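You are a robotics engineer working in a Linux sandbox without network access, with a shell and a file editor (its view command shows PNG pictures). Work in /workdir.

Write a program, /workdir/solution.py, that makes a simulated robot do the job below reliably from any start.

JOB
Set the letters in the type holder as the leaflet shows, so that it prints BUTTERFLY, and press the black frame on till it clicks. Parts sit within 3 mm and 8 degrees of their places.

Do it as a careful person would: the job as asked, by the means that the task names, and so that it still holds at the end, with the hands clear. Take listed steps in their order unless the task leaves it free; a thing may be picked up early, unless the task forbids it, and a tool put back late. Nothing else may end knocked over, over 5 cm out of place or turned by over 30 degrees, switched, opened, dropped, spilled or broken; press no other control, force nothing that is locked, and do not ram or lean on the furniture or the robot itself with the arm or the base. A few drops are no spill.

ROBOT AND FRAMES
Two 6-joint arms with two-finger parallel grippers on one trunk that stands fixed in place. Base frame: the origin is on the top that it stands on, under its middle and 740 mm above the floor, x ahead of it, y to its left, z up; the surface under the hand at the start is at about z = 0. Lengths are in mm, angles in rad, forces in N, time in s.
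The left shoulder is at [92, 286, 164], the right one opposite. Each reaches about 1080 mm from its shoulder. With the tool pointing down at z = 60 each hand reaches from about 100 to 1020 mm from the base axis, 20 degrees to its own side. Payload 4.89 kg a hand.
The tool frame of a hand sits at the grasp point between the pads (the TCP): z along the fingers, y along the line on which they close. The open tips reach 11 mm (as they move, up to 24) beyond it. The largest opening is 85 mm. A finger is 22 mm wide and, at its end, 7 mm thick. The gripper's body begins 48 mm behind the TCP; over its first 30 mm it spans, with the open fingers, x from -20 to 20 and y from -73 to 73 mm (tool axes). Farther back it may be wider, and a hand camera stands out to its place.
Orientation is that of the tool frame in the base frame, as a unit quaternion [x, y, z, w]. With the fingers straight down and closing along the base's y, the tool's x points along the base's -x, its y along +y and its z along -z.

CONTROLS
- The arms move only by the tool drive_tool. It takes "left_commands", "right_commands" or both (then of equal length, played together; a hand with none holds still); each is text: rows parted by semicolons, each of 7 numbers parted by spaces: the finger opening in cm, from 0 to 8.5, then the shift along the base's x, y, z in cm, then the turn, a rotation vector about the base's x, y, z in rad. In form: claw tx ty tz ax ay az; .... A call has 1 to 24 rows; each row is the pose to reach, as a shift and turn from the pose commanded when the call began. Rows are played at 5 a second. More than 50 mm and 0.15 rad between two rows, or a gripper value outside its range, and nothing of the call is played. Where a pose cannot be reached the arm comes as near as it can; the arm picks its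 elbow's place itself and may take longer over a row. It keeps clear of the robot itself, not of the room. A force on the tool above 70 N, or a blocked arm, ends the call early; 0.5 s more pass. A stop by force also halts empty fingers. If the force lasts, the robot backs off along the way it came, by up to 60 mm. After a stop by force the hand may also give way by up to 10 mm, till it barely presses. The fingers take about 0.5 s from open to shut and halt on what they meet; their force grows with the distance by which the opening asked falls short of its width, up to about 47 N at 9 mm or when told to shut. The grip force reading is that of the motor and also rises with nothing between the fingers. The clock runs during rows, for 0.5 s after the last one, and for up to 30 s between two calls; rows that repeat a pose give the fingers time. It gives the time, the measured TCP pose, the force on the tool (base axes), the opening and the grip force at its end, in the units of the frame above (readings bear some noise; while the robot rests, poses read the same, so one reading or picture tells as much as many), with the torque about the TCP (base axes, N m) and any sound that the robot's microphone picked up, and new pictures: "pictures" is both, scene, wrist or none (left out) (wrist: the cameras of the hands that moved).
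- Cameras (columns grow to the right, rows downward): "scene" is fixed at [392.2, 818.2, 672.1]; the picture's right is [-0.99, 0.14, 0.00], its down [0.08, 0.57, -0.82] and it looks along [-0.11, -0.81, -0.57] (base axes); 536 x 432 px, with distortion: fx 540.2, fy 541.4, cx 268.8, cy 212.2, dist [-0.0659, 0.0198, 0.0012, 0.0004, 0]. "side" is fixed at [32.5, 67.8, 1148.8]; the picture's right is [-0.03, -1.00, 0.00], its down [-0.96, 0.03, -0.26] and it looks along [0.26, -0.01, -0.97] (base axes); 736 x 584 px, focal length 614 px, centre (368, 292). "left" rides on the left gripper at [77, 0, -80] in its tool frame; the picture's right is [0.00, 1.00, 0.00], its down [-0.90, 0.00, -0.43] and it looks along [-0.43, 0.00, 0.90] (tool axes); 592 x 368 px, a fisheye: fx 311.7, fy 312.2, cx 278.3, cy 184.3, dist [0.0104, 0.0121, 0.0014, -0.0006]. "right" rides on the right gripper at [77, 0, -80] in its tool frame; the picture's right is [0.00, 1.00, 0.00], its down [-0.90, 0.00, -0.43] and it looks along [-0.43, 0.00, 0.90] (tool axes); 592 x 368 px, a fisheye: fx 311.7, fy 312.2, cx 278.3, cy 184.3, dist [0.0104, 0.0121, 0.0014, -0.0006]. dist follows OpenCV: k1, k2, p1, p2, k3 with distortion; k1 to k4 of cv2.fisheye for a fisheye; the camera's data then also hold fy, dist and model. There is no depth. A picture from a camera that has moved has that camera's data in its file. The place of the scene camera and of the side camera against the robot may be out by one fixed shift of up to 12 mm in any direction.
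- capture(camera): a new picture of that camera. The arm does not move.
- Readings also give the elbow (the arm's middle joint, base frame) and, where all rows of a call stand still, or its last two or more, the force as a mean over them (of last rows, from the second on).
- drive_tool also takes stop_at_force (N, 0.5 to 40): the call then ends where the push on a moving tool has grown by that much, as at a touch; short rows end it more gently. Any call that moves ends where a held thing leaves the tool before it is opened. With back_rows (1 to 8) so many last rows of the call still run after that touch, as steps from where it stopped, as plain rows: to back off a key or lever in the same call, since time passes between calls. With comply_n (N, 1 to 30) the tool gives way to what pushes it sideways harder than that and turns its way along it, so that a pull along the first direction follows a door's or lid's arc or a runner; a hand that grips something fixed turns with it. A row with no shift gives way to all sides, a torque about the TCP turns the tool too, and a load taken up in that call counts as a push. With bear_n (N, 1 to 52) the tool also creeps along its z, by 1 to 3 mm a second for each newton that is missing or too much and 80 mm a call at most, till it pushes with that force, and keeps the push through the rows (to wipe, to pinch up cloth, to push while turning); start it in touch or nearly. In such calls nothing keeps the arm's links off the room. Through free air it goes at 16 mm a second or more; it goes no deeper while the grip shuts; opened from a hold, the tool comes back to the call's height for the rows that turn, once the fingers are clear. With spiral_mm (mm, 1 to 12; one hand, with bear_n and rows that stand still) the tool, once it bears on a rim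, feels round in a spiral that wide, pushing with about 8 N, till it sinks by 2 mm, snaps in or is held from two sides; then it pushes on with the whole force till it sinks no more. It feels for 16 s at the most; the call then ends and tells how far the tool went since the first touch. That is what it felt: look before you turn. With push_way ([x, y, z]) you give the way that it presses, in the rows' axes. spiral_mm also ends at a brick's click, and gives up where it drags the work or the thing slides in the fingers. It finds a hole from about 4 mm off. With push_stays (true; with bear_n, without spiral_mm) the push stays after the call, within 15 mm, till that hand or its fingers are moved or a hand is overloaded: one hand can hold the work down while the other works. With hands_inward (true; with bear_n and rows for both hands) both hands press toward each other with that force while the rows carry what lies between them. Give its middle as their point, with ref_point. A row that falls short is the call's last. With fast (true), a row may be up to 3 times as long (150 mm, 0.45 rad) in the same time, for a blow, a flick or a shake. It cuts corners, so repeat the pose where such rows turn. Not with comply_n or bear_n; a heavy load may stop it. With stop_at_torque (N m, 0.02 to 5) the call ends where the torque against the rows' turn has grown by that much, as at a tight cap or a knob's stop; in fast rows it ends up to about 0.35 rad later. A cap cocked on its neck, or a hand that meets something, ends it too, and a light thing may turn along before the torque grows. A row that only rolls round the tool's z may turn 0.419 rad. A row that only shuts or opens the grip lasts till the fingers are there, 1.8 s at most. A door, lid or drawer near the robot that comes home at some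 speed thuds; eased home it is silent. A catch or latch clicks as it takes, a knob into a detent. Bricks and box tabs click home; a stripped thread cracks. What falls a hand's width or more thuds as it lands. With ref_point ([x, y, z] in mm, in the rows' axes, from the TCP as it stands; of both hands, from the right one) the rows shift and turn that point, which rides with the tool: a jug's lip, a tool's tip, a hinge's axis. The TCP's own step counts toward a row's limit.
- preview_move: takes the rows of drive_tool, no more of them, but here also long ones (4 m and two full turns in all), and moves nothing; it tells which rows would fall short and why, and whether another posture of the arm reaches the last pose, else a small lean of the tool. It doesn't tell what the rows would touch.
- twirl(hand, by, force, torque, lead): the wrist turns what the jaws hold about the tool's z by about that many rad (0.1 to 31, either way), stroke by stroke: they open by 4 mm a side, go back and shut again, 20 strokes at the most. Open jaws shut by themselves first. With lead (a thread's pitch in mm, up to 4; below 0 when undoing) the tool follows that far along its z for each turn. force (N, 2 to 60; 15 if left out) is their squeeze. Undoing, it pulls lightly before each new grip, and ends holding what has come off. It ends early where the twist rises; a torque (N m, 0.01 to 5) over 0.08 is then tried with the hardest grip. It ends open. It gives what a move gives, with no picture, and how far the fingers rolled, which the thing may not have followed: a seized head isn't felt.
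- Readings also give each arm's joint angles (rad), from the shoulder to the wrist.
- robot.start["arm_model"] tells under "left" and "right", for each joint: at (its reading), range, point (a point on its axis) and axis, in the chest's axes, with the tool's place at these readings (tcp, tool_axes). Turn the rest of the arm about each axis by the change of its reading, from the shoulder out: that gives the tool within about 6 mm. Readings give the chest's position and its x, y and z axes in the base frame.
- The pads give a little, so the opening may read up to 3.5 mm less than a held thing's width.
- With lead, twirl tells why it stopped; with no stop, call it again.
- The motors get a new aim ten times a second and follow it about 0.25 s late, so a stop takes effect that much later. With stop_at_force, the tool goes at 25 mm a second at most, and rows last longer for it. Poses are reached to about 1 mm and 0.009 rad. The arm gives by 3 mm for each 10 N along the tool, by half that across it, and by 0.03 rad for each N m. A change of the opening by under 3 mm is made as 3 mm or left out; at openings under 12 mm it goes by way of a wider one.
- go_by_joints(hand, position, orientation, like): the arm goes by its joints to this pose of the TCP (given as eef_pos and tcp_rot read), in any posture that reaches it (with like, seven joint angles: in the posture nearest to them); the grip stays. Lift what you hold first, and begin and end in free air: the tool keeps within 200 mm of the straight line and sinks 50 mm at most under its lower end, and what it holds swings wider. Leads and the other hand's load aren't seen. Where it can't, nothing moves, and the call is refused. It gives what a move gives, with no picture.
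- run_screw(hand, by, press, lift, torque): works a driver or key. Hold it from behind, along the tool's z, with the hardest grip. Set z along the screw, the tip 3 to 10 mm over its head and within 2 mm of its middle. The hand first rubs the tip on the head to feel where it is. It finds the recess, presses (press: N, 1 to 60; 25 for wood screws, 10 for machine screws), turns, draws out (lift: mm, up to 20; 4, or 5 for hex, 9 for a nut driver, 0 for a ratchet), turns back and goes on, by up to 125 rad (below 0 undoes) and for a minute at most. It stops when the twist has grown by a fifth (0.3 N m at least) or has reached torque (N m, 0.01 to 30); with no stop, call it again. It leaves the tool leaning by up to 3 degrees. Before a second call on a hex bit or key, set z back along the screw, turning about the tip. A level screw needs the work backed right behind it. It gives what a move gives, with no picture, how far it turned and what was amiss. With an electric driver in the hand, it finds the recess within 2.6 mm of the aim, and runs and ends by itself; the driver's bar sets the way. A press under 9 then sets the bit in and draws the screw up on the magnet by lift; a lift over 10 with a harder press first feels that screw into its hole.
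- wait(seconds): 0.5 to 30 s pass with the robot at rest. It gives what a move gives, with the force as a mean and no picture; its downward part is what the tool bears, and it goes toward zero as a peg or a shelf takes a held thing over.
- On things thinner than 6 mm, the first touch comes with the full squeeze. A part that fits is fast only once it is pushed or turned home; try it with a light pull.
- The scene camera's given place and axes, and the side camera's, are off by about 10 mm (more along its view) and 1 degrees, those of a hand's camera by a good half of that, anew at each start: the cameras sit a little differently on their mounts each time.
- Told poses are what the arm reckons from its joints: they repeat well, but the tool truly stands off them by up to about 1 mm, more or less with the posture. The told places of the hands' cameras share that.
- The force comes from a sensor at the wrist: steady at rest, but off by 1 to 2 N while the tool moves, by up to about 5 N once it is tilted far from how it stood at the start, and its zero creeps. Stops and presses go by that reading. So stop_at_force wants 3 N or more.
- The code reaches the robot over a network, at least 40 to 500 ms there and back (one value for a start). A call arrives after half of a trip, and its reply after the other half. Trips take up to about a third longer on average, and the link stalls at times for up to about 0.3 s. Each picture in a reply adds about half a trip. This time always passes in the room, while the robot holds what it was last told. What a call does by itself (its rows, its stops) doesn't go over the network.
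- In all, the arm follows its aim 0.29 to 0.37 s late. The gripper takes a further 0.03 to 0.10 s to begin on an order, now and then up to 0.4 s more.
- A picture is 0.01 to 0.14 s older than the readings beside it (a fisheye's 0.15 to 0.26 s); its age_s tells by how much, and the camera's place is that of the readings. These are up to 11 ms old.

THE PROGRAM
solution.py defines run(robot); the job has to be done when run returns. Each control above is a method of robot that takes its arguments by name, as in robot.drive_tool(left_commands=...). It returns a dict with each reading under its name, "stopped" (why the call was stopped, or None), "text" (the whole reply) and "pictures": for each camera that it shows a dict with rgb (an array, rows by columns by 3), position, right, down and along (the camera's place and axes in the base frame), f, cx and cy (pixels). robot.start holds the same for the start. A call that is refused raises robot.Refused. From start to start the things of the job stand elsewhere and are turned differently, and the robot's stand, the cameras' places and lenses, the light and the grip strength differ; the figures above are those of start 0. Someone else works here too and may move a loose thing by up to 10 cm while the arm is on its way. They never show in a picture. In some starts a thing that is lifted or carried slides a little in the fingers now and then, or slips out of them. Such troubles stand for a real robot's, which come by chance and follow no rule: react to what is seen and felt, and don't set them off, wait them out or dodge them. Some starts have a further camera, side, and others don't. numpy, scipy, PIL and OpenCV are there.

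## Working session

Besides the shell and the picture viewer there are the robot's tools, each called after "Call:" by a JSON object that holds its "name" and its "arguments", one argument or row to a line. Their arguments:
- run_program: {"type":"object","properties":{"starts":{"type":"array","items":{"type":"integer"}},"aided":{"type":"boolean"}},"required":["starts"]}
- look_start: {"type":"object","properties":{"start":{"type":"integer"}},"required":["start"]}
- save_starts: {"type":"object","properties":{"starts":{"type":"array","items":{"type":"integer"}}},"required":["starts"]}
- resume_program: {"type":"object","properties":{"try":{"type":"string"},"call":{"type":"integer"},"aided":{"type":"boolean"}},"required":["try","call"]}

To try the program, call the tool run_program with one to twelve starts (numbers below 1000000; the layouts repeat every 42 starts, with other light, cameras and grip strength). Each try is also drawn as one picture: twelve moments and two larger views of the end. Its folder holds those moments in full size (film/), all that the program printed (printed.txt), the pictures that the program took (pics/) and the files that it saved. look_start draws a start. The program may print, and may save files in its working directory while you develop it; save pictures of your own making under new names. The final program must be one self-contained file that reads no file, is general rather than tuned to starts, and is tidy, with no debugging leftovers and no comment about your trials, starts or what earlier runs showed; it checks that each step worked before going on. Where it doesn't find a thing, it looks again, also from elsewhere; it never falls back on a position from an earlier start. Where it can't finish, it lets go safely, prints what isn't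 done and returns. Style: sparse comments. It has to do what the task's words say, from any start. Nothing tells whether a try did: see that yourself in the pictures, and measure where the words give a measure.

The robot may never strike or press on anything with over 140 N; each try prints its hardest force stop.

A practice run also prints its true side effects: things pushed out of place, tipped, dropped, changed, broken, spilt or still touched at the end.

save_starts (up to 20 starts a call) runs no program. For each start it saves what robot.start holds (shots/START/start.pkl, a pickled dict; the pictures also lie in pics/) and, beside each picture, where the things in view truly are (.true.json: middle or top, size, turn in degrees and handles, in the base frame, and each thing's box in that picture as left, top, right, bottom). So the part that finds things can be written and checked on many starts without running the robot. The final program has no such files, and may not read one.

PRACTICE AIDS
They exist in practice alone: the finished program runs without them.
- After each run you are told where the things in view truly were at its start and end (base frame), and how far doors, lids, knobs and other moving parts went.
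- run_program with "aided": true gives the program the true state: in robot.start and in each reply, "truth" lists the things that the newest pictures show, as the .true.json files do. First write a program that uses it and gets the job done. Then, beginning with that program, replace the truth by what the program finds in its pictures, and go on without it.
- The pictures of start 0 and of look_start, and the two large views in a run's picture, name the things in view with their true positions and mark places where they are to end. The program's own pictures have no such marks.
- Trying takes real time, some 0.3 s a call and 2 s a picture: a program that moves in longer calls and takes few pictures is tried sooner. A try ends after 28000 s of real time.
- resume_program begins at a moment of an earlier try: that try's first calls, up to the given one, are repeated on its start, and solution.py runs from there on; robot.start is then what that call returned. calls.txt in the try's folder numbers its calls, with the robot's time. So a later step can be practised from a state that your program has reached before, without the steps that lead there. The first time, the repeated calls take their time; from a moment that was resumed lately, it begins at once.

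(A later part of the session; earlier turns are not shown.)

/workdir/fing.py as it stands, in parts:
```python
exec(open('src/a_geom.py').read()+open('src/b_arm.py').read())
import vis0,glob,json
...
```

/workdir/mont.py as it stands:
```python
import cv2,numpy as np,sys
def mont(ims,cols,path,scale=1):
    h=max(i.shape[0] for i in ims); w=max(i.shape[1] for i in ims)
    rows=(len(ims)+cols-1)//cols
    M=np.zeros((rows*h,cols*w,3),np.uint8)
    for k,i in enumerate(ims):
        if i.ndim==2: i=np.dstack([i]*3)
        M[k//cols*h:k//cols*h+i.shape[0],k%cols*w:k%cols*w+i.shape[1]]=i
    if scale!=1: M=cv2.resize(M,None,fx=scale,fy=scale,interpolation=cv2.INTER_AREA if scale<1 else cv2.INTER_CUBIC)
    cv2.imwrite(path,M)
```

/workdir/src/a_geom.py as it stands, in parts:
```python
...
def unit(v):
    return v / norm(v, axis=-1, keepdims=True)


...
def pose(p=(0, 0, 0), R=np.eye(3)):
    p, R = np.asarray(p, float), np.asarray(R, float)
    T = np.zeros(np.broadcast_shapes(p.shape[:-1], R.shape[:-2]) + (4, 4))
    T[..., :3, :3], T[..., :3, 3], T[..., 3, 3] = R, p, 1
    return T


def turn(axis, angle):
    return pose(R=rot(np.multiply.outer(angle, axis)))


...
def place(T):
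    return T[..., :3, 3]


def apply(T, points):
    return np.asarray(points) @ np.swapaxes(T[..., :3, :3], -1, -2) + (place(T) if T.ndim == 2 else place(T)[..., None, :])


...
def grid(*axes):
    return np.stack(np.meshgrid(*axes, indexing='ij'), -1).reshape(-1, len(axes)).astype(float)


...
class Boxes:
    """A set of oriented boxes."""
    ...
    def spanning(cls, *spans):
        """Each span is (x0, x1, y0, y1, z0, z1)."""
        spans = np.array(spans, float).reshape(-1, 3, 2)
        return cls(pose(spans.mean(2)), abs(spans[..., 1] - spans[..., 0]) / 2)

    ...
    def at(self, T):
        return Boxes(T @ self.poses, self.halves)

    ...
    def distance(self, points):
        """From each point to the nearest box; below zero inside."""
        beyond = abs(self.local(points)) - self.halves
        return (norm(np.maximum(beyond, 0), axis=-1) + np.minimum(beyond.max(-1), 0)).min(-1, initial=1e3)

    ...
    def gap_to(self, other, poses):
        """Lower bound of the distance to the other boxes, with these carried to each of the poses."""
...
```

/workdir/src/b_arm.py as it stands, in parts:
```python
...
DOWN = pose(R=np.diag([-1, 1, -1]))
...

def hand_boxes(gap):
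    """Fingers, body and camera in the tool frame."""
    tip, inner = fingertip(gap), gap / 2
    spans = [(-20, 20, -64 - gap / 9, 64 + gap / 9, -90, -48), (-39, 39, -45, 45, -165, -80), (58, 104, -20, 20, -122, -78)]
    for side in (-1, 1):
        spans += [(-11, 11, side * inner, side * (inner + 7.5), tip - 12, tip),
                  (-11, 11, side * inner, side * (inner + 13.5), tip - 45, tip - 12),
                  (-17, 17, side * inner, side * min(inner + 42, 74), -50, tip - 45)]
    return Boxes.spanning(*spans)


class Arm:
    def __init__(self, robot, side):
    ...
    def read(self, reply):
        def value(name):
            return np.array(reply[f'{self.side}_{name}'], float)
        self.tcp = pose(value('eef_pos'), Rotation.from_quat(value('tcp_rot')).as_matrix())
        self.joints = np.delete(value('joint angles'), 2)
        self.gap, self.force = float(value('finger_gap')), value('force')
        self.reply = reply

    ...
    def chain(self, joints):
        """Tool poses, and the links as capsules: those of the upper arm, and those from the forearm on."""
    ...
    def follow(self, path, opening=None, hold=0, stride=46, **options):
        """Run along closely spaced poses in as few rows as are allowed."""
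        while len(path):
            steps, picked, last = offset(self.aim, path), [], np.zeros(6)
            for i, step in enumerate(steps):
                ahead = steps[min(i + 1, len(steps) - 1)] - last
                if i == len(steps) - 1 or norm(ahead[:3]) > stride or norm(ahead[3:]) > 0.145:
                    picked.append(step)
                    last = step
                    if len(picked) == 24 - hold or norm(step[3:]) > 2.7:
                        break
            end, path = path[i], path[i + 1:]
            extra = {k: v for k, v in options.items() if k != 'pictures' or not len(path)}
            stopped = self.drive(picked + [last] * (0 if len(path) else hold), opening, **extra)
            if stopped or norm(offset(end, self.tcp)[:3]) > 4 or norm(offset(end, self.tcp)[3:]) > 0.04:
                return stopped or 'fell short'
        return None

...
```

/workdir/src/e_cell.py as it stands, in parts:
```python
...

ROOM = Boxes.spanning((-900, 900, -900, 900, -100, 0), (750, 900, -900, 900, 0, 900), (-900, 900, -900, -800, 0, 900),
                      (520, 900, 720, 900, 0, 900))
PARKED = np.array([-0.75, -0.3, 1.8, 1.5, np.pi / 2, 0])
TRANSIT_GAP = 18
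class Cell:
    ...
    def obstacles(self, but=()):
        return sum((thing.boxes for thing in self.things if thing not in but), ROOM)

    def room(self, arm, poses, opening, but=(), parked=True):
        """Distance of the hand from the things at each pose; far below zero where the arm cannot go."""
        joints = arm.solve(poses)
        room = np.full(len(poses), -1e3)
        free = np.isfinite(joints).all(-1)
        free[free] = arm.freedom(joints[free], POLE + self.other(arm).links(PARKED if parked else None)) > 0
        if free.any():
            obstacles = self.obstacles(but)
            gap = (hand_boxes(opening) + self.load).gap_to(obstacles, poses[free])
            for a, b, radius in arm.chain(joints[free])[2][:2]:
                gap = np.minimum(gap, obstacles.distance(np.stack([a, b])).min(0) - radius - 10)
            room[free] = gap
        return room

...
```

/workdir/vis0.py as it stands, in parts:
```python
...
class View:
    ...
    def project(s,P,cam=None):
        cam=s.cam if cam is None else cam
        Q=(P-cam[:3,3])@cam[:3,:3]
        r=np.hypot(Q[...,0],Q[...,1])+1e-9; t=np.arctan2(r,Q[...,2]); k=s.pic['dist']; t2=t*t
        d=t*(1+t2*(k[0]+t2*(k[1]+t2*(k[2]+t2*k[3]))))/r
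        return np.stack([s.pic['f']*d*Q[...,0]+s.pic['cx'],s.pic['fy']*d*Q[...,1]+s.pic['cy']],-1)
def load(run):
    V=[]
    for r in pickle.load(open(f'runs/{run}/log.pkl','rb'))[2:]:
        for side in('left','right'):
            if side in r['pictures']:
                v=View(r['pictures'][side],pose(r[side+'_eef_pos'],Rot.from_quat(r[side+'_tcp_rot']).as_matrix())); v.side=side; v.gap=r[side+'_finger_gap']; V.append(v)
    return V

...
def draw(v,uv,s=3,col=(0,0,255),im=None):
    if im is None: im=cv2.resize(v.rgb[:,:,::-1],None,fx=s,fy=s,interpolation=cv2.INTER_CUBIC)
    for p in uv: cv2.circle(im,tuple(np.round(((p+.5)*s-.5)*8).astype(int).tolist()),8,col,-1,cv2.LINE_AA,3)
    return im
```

View /workdir/v/a.png

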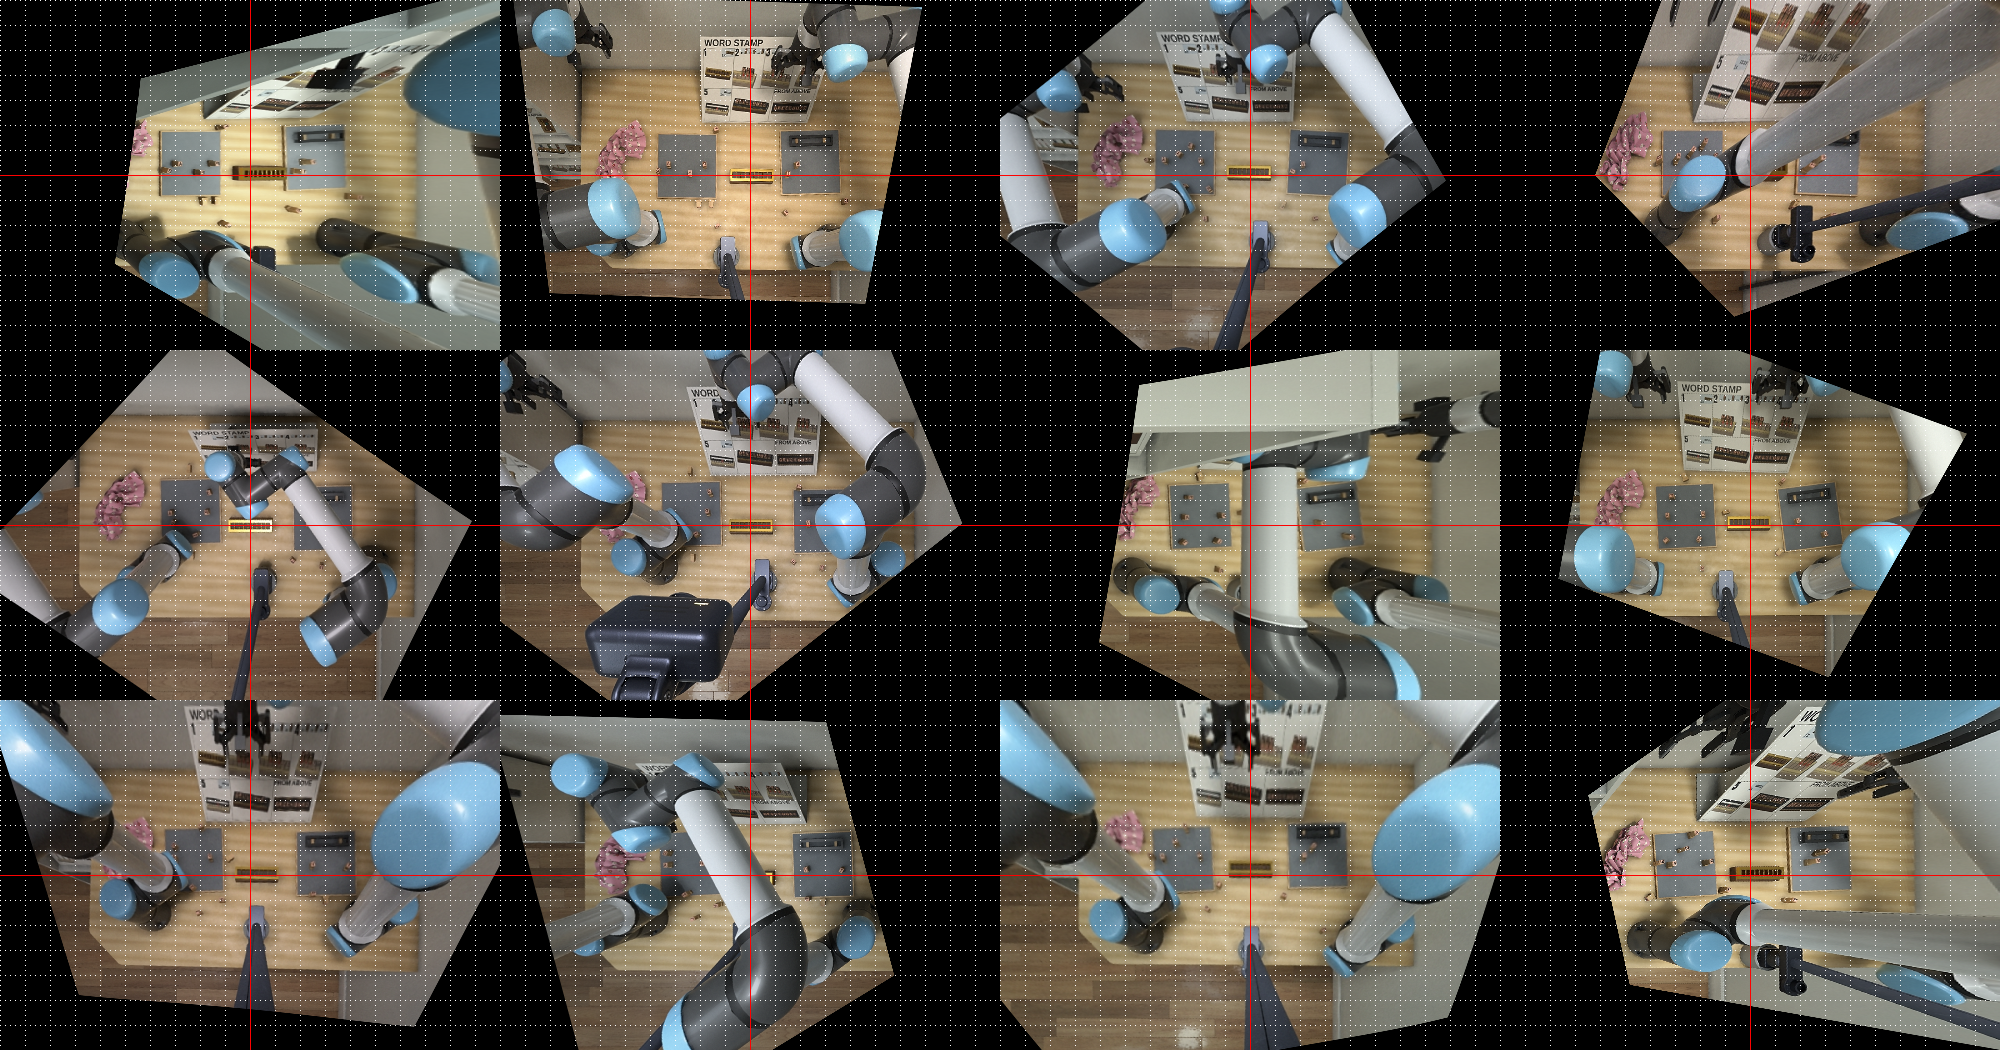

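View /workdir/v/b.png

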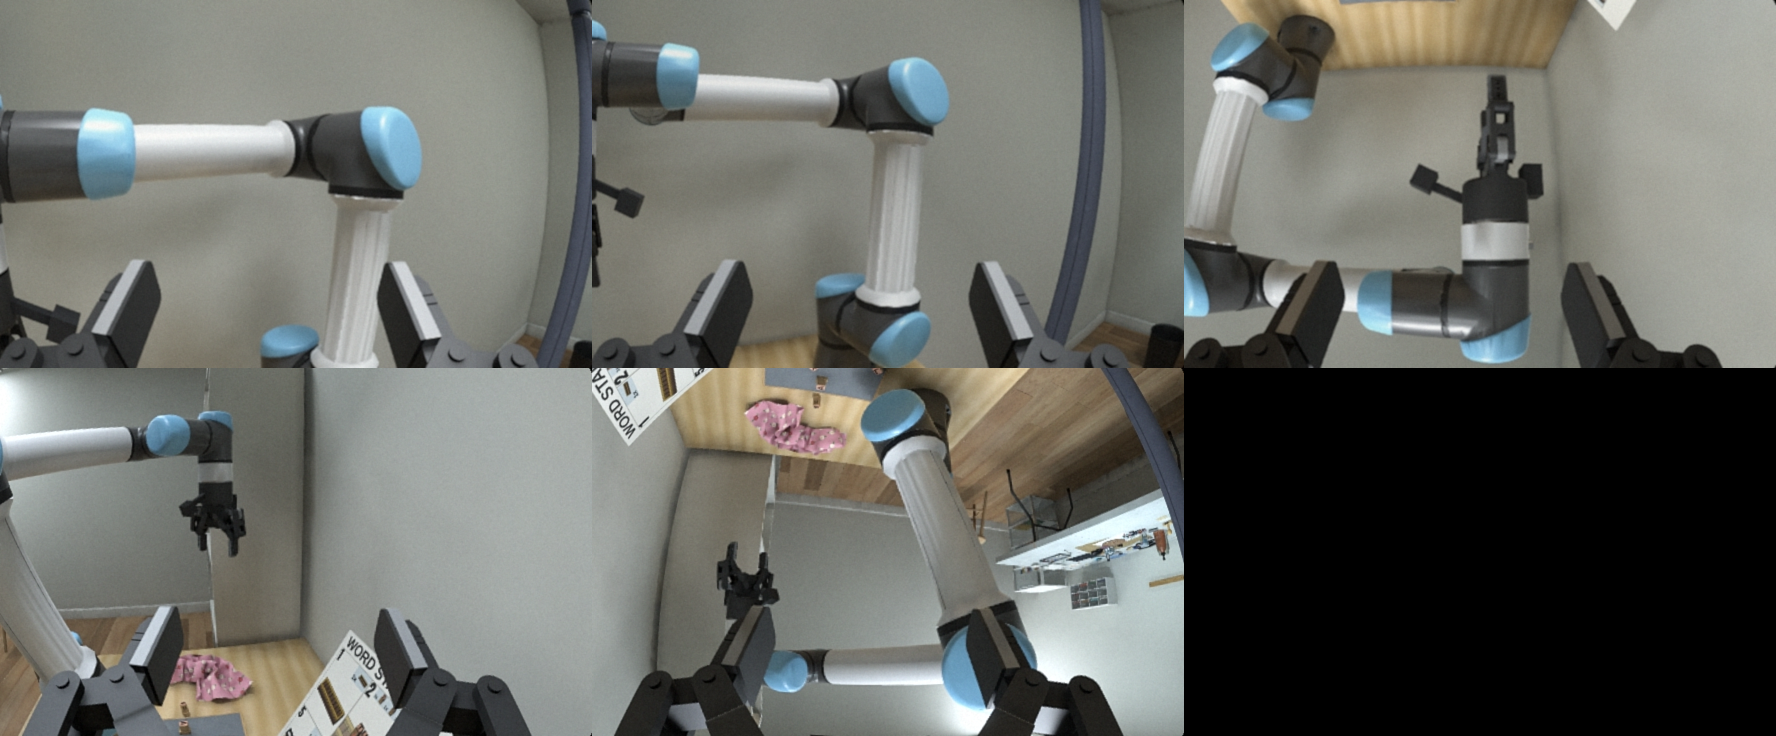

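```bash
cd /workdir && python3 - <<'E'
import pickle,numpy as np,cv2
exec(open('src/a_geom.py').read()+open('src/b_arm.py').read())
import vis0
from mont import mont
L=pickle.load(open('runs/011_start1/log.pkl','rb'))
def edges(B):
    P=[]
    for T,h in zip(B.poses,B.halves):
        for ax in range(3):
            for s1 in(-1,1):
                for s2 in (-1,1):
                    p=np.zeros((15,3)); p[:,ax]=np.linspace(-1,1,15); p[:,(ax+1)%3]=s1; p[:,(ax+2)%3]=s2
                    P.append(apply(T,p*h))
    return np.concatenate(P)
ims=[]
for n,k,r in L[1:]:
    for side,p in (r.get('pictures') or {}).items():
        o='right' if side=='left' else 'left'
        T=pose(r[o+'_eef_pos'],Rotation.from_quat(r[o+'_tcp_rot']).as_matrix())
        v=vis0.View(p); v.rgb=(255*(v.rgb/255.)**0.6).astype(np.uint8)
        B=hand_boxes(85)+Boxes.spanning((-64,-39,-20,20,-118,-78))
        uv=v.project(edges(B.at(T))); im=vis0.draw(v,uv,4); c=(uv.mean(0)*4).astype(int)
        im=cv2.copyMakeBorder(im,500,500,500,500,0)[c[1]+150:c[1]+850,c[0]+150:c[0]+850]; ims.append(im)
mont(ims[2:],3,'v/a.png',0.9)
E
```

```text
(no output)
```

View /workdir/v/a.png

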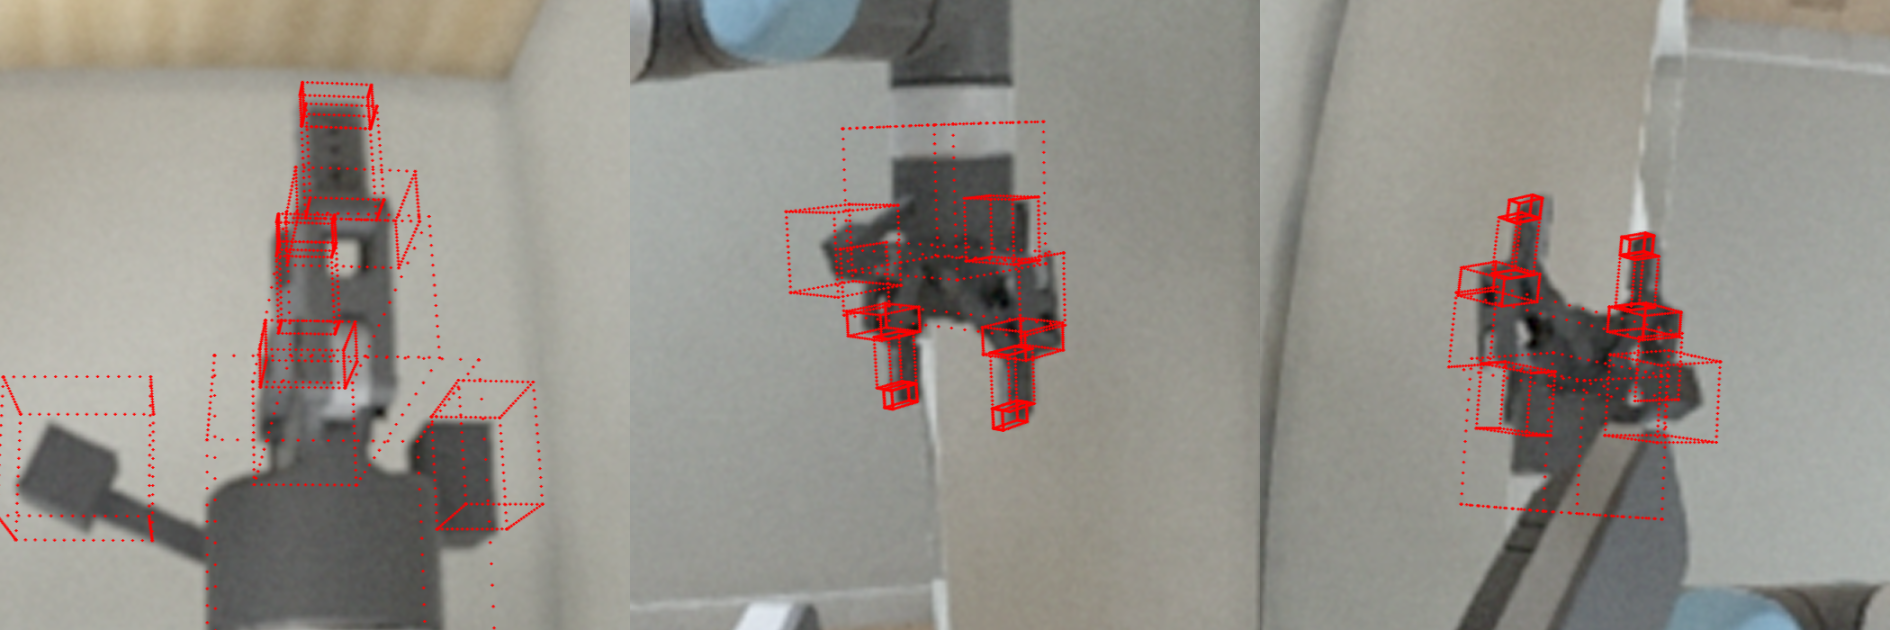

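```bash
cd /workdir && python3 - <<'E'
s=open('src/b_arm.py').read()
s=s.replace("""    spans = [(-20, 20, -64 - gap / 9, 64 + gap / 9, -90, -48), (-39, 39, -45, 45, -165, -80), (58, 104, -20, 20, -122, -78)]
    for side in (-1, 1):
        spans += [""","""    spans = []
    for side in (-1, 1):
        spans += [""").replace("""    return Boxes.spanning(*spans)


class Arm""","""    if not fingers_only:
        spans += [(-20, 20, -64 - gap / 9, 64 + gap / 9, -95, -48), (-40, 40, -42, 42, -165, -92),
                  (62, 101, -17, 17, -119, -79), (-59, -39, -20, 20, -125, -83)]
    return Boxes.spanning(*spans)


class Arm""").replace("def hand_boxes(gap):","def hand_boxes(gap, fingers_only=False):")
open('src/b_arm.py','w').write(s)
E
cat > src/d_shapes.py <<'E'
# ---------------------------------------------------------------- models of the things

PITCH = 17.2
HOLDER_TOP, POCKET_FLOOR, BOARD_TOP, FRAME_REST = 32, 21.7, 8, 17
HALF_HEIGHT = 15.5
ANY, BRASS, WOOD, DARK = (0, 0, 0), (0.5, 0.85, 0), (0.7, 0, -0.7), (0.58, 0.58, 0.58)


def edge(a, b, spacing, colour=ANY):
    """Points along an edge: place, direction, and the change of colour from its left to its right."""
    a, b = np.array(a, float), np.array(b, float)
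    count = max(2, round(norm(b - a) / spacing))
    share = 0.06 + 0.88 * (np.arange(count) + 0.5) / count
    return np.hstack([a + np.outer(share, b - a), np.tile([*unit(b - a), *colour], (count, 1))])


def outline(x, y, z, spacing, colour=ANY, middle=0):
    corners = np.array([(-x, -y, z), (x, -y, z), (x, y, z), (-x, y, z)]) + middle * X
    return np.vstack([edge(corners[i - 1], corners[i], spacing, colour) for i in range(4)])


def uprights(x, y, low, high, spacing):
    return np.vstack([edge((a, b, low), (a, b, high), spacing) for a, b in grid([-x, x], [-y, y])])


class Shape:
    def __init__(self, edges, boxes):
        self.edges, self.boxes = np.vstack(edges), boxes


def pocket_x(index):
    return (4 - index) * PITCH


# A stamp's z points to its rubber face, its y to the top of its letter; the origin is its middle.
STAMP = Shape([outline(7, 12, -15.5, 4), outline(7, 12, -6.5, 4), uprights(7, 12, -15.5, -6.5, 4),
               uprights(6.8, 9, -6.5, 14, 4), outline(6.7, 8.8, 14.4, 3)],
              Boxes.spanning((-7, 7, -12, 12, -15.5, -6.5), (-6.7, 6.7, -8.8, 8.8, -6.5, 14.4)))
HOLDER = Shape([outline(84, 23.2, HOLDER_TOP, 6)] + [outline(7.5, 12.6, 31.1, 5, BRASS, pocket_x(i)) for i in range(9)],
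               Boxes.spanning((-85, 85, -28, 28, 0, 20), (-84, 84, -23.2, 23.2, 20, 31)))
BOARD = Shape([outline(124.5, 114.5, BOARD_TOP, 7, WOOD)], Boxes.spanning((-130, 130, -120, 120, 0, BOARD_TOP)))
FRAME = Shape([outline(84, 21, 8, 4), outline(76.5, 10, 8, 4), outline(84, 21, 0, 4)],
              Boxes.spanning((-84, 84, -21, -10, 0, 8), (-84, 84, 10, 21, 0, 8),
                             (-84, -76.5, -10, 10, 0, 8), (76.5, 84, -10, 10, 0, 8)))
LEAFLET = Shape([edge((0, 210, 0), (0, -210, 0), 8, WOOD), edge((0, -210, 0), (50, -210, 100), 8, WOOD),
                 edge((50, 210, 100), (0, 210, 0), 8, WOOD)],
                Boxes.spanning((0, 300, -210, 210, 0, 297)).at(turn(Y, 0.464)))
TABLE_END = Shape([edge((0, -250, 0), (0, 250, 0), 8, tuple(-np.array(WOOD)))], Boxes.spanning((0, 200, -1500, 1500, 0, 1200)))


class Thing:
    def __init__(self, shape, T):
        self.shape, self.pose = shape, T

    @property
    def boxes(self):
        return self.shape.boxes.at(self.pose)

    @property
    def middle(self):
        return place(self.pose)


E
python3 - <<'E'
s=open('/workdir/src/e_cell.py').read()
s=s.replace("""ROOM = Boxes.spanning((-900, 900, -900, 900, -100, 0), (750, 900, -900, 900, 0, 900), (-900, 900, -900, -800, 0, 900),
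                      (520, 900, 720, 900, 0, 900))
PARKED = np.array([-0.75, -0.3, 1.8, 1.5, np.pi / 2, 0])""","""TABLE = Boxes.spanning((-900, 900, -900, 900, -100, 0))
PARKED = np.array([0, -0.1, 1.3, 1.2, np.pi / 2, 0])""").replace("but), ROOM)","but), TABLE)")
s=s.replace("""            for a, b, radius in arm.chain(joints[free])[2][:2]:
                gap = np.minimum(gap, obstacles.distance(np.stack([a, b])).min(0) - radius - 10)
""","""            _, trunk, hand = arm.chain(joints[free])
            for a, b, radius in trunk[4:5] + hand[:2]:
                gap = np.minimum(gap, obstacles.distance(np.stack([a, b])).min(0) - radius - 10)
""")
open('/workdir/src/e_cell.py','w').write(s)
E
cat > src/f_grasp.py <<'E'
# ---------------------------------------------------------------- ways to hold a stamp

# The hold for setting a stamp: from above, clear of the letter before it, the camera over the empty pockets.
SETTING_GRIP = pose([-3, 0, 21.5]) @ DOWN
APPROACH = 50


def stamp_grips():
    """Tool poses in the stamp's frame, with the width held and the area under each pad."""
    grips = []
    for closing, width, across, depth in (Y, 18, X, Z), (X, 14, Y, Z), (Z, 31, X, Y):
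        face = grid(np.arange(-8.5, 9), np.arange(-6, 14)) if width == 14 else grid(np.arange(-6.5, 7), np.arange(-6, 14))
        if width == 31:
            face = grid(np.arange(-6, 7), np.arange(-8, 9))
        face = face @ [across, depth]
        centres = grid(np.arange(-12, 13, 3), np.arange(-10, 24, 3)) @ [across, depth]
        for sign, pitch in itertools.product((1, -1), np.arange(36) * np.pi / 18):
            axes = pose(R=np.column_stack([np.cross(sign * closing, -depth), sign * closing, -depth]))
            poses = pose(centres) @ axes @ turn(Y, pitch) @ pose(-15 * Z)
            under = apply(inv(poses), face)
            area = ((abs(under[..., 0]) < 11) & (abs(under[..., 2] - 6) < 18)).sum(1)
            foot = Boxes.spanning((-9, 9, -15, 15, -16, -6.5)) if width < 31 else Boxes()
            fine = (area > 60) & (hand_boxes(width, True).gap_to(foot, poses) > 1.5)
            grips += [(T, width, a) for T, a in zip(poses[fine], area[fine])]
    return [np.array(column) for column in zip(*grips)]


GRIPS, GRIP_WIDTHS, GRIP_AREAS = stamp_grips()


E
cat > t_plan.py <<'E'
exec(''.join(open(f'src/{f}.py').read() for f in 'a_geom b_arm c_view d_shapes e_cell f_grasp'.split()))
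print(len(GRIPS),[(w,(GRIP_WIDTHS==w).sum(),GRIP_AREAS[GRIP_WIDTHS==w].max()) for w in (14,18,31)])
E
time python3 t_plan.py
```

```text
8318 [(14, np.int64(1470), np.int64(306)), (18, np.int64(1454), np.int64(238)), (31, np.int64(5394), np.int64(221))]
real	0m0.513s
user	0m0.641s
sys	0m0.063s
```

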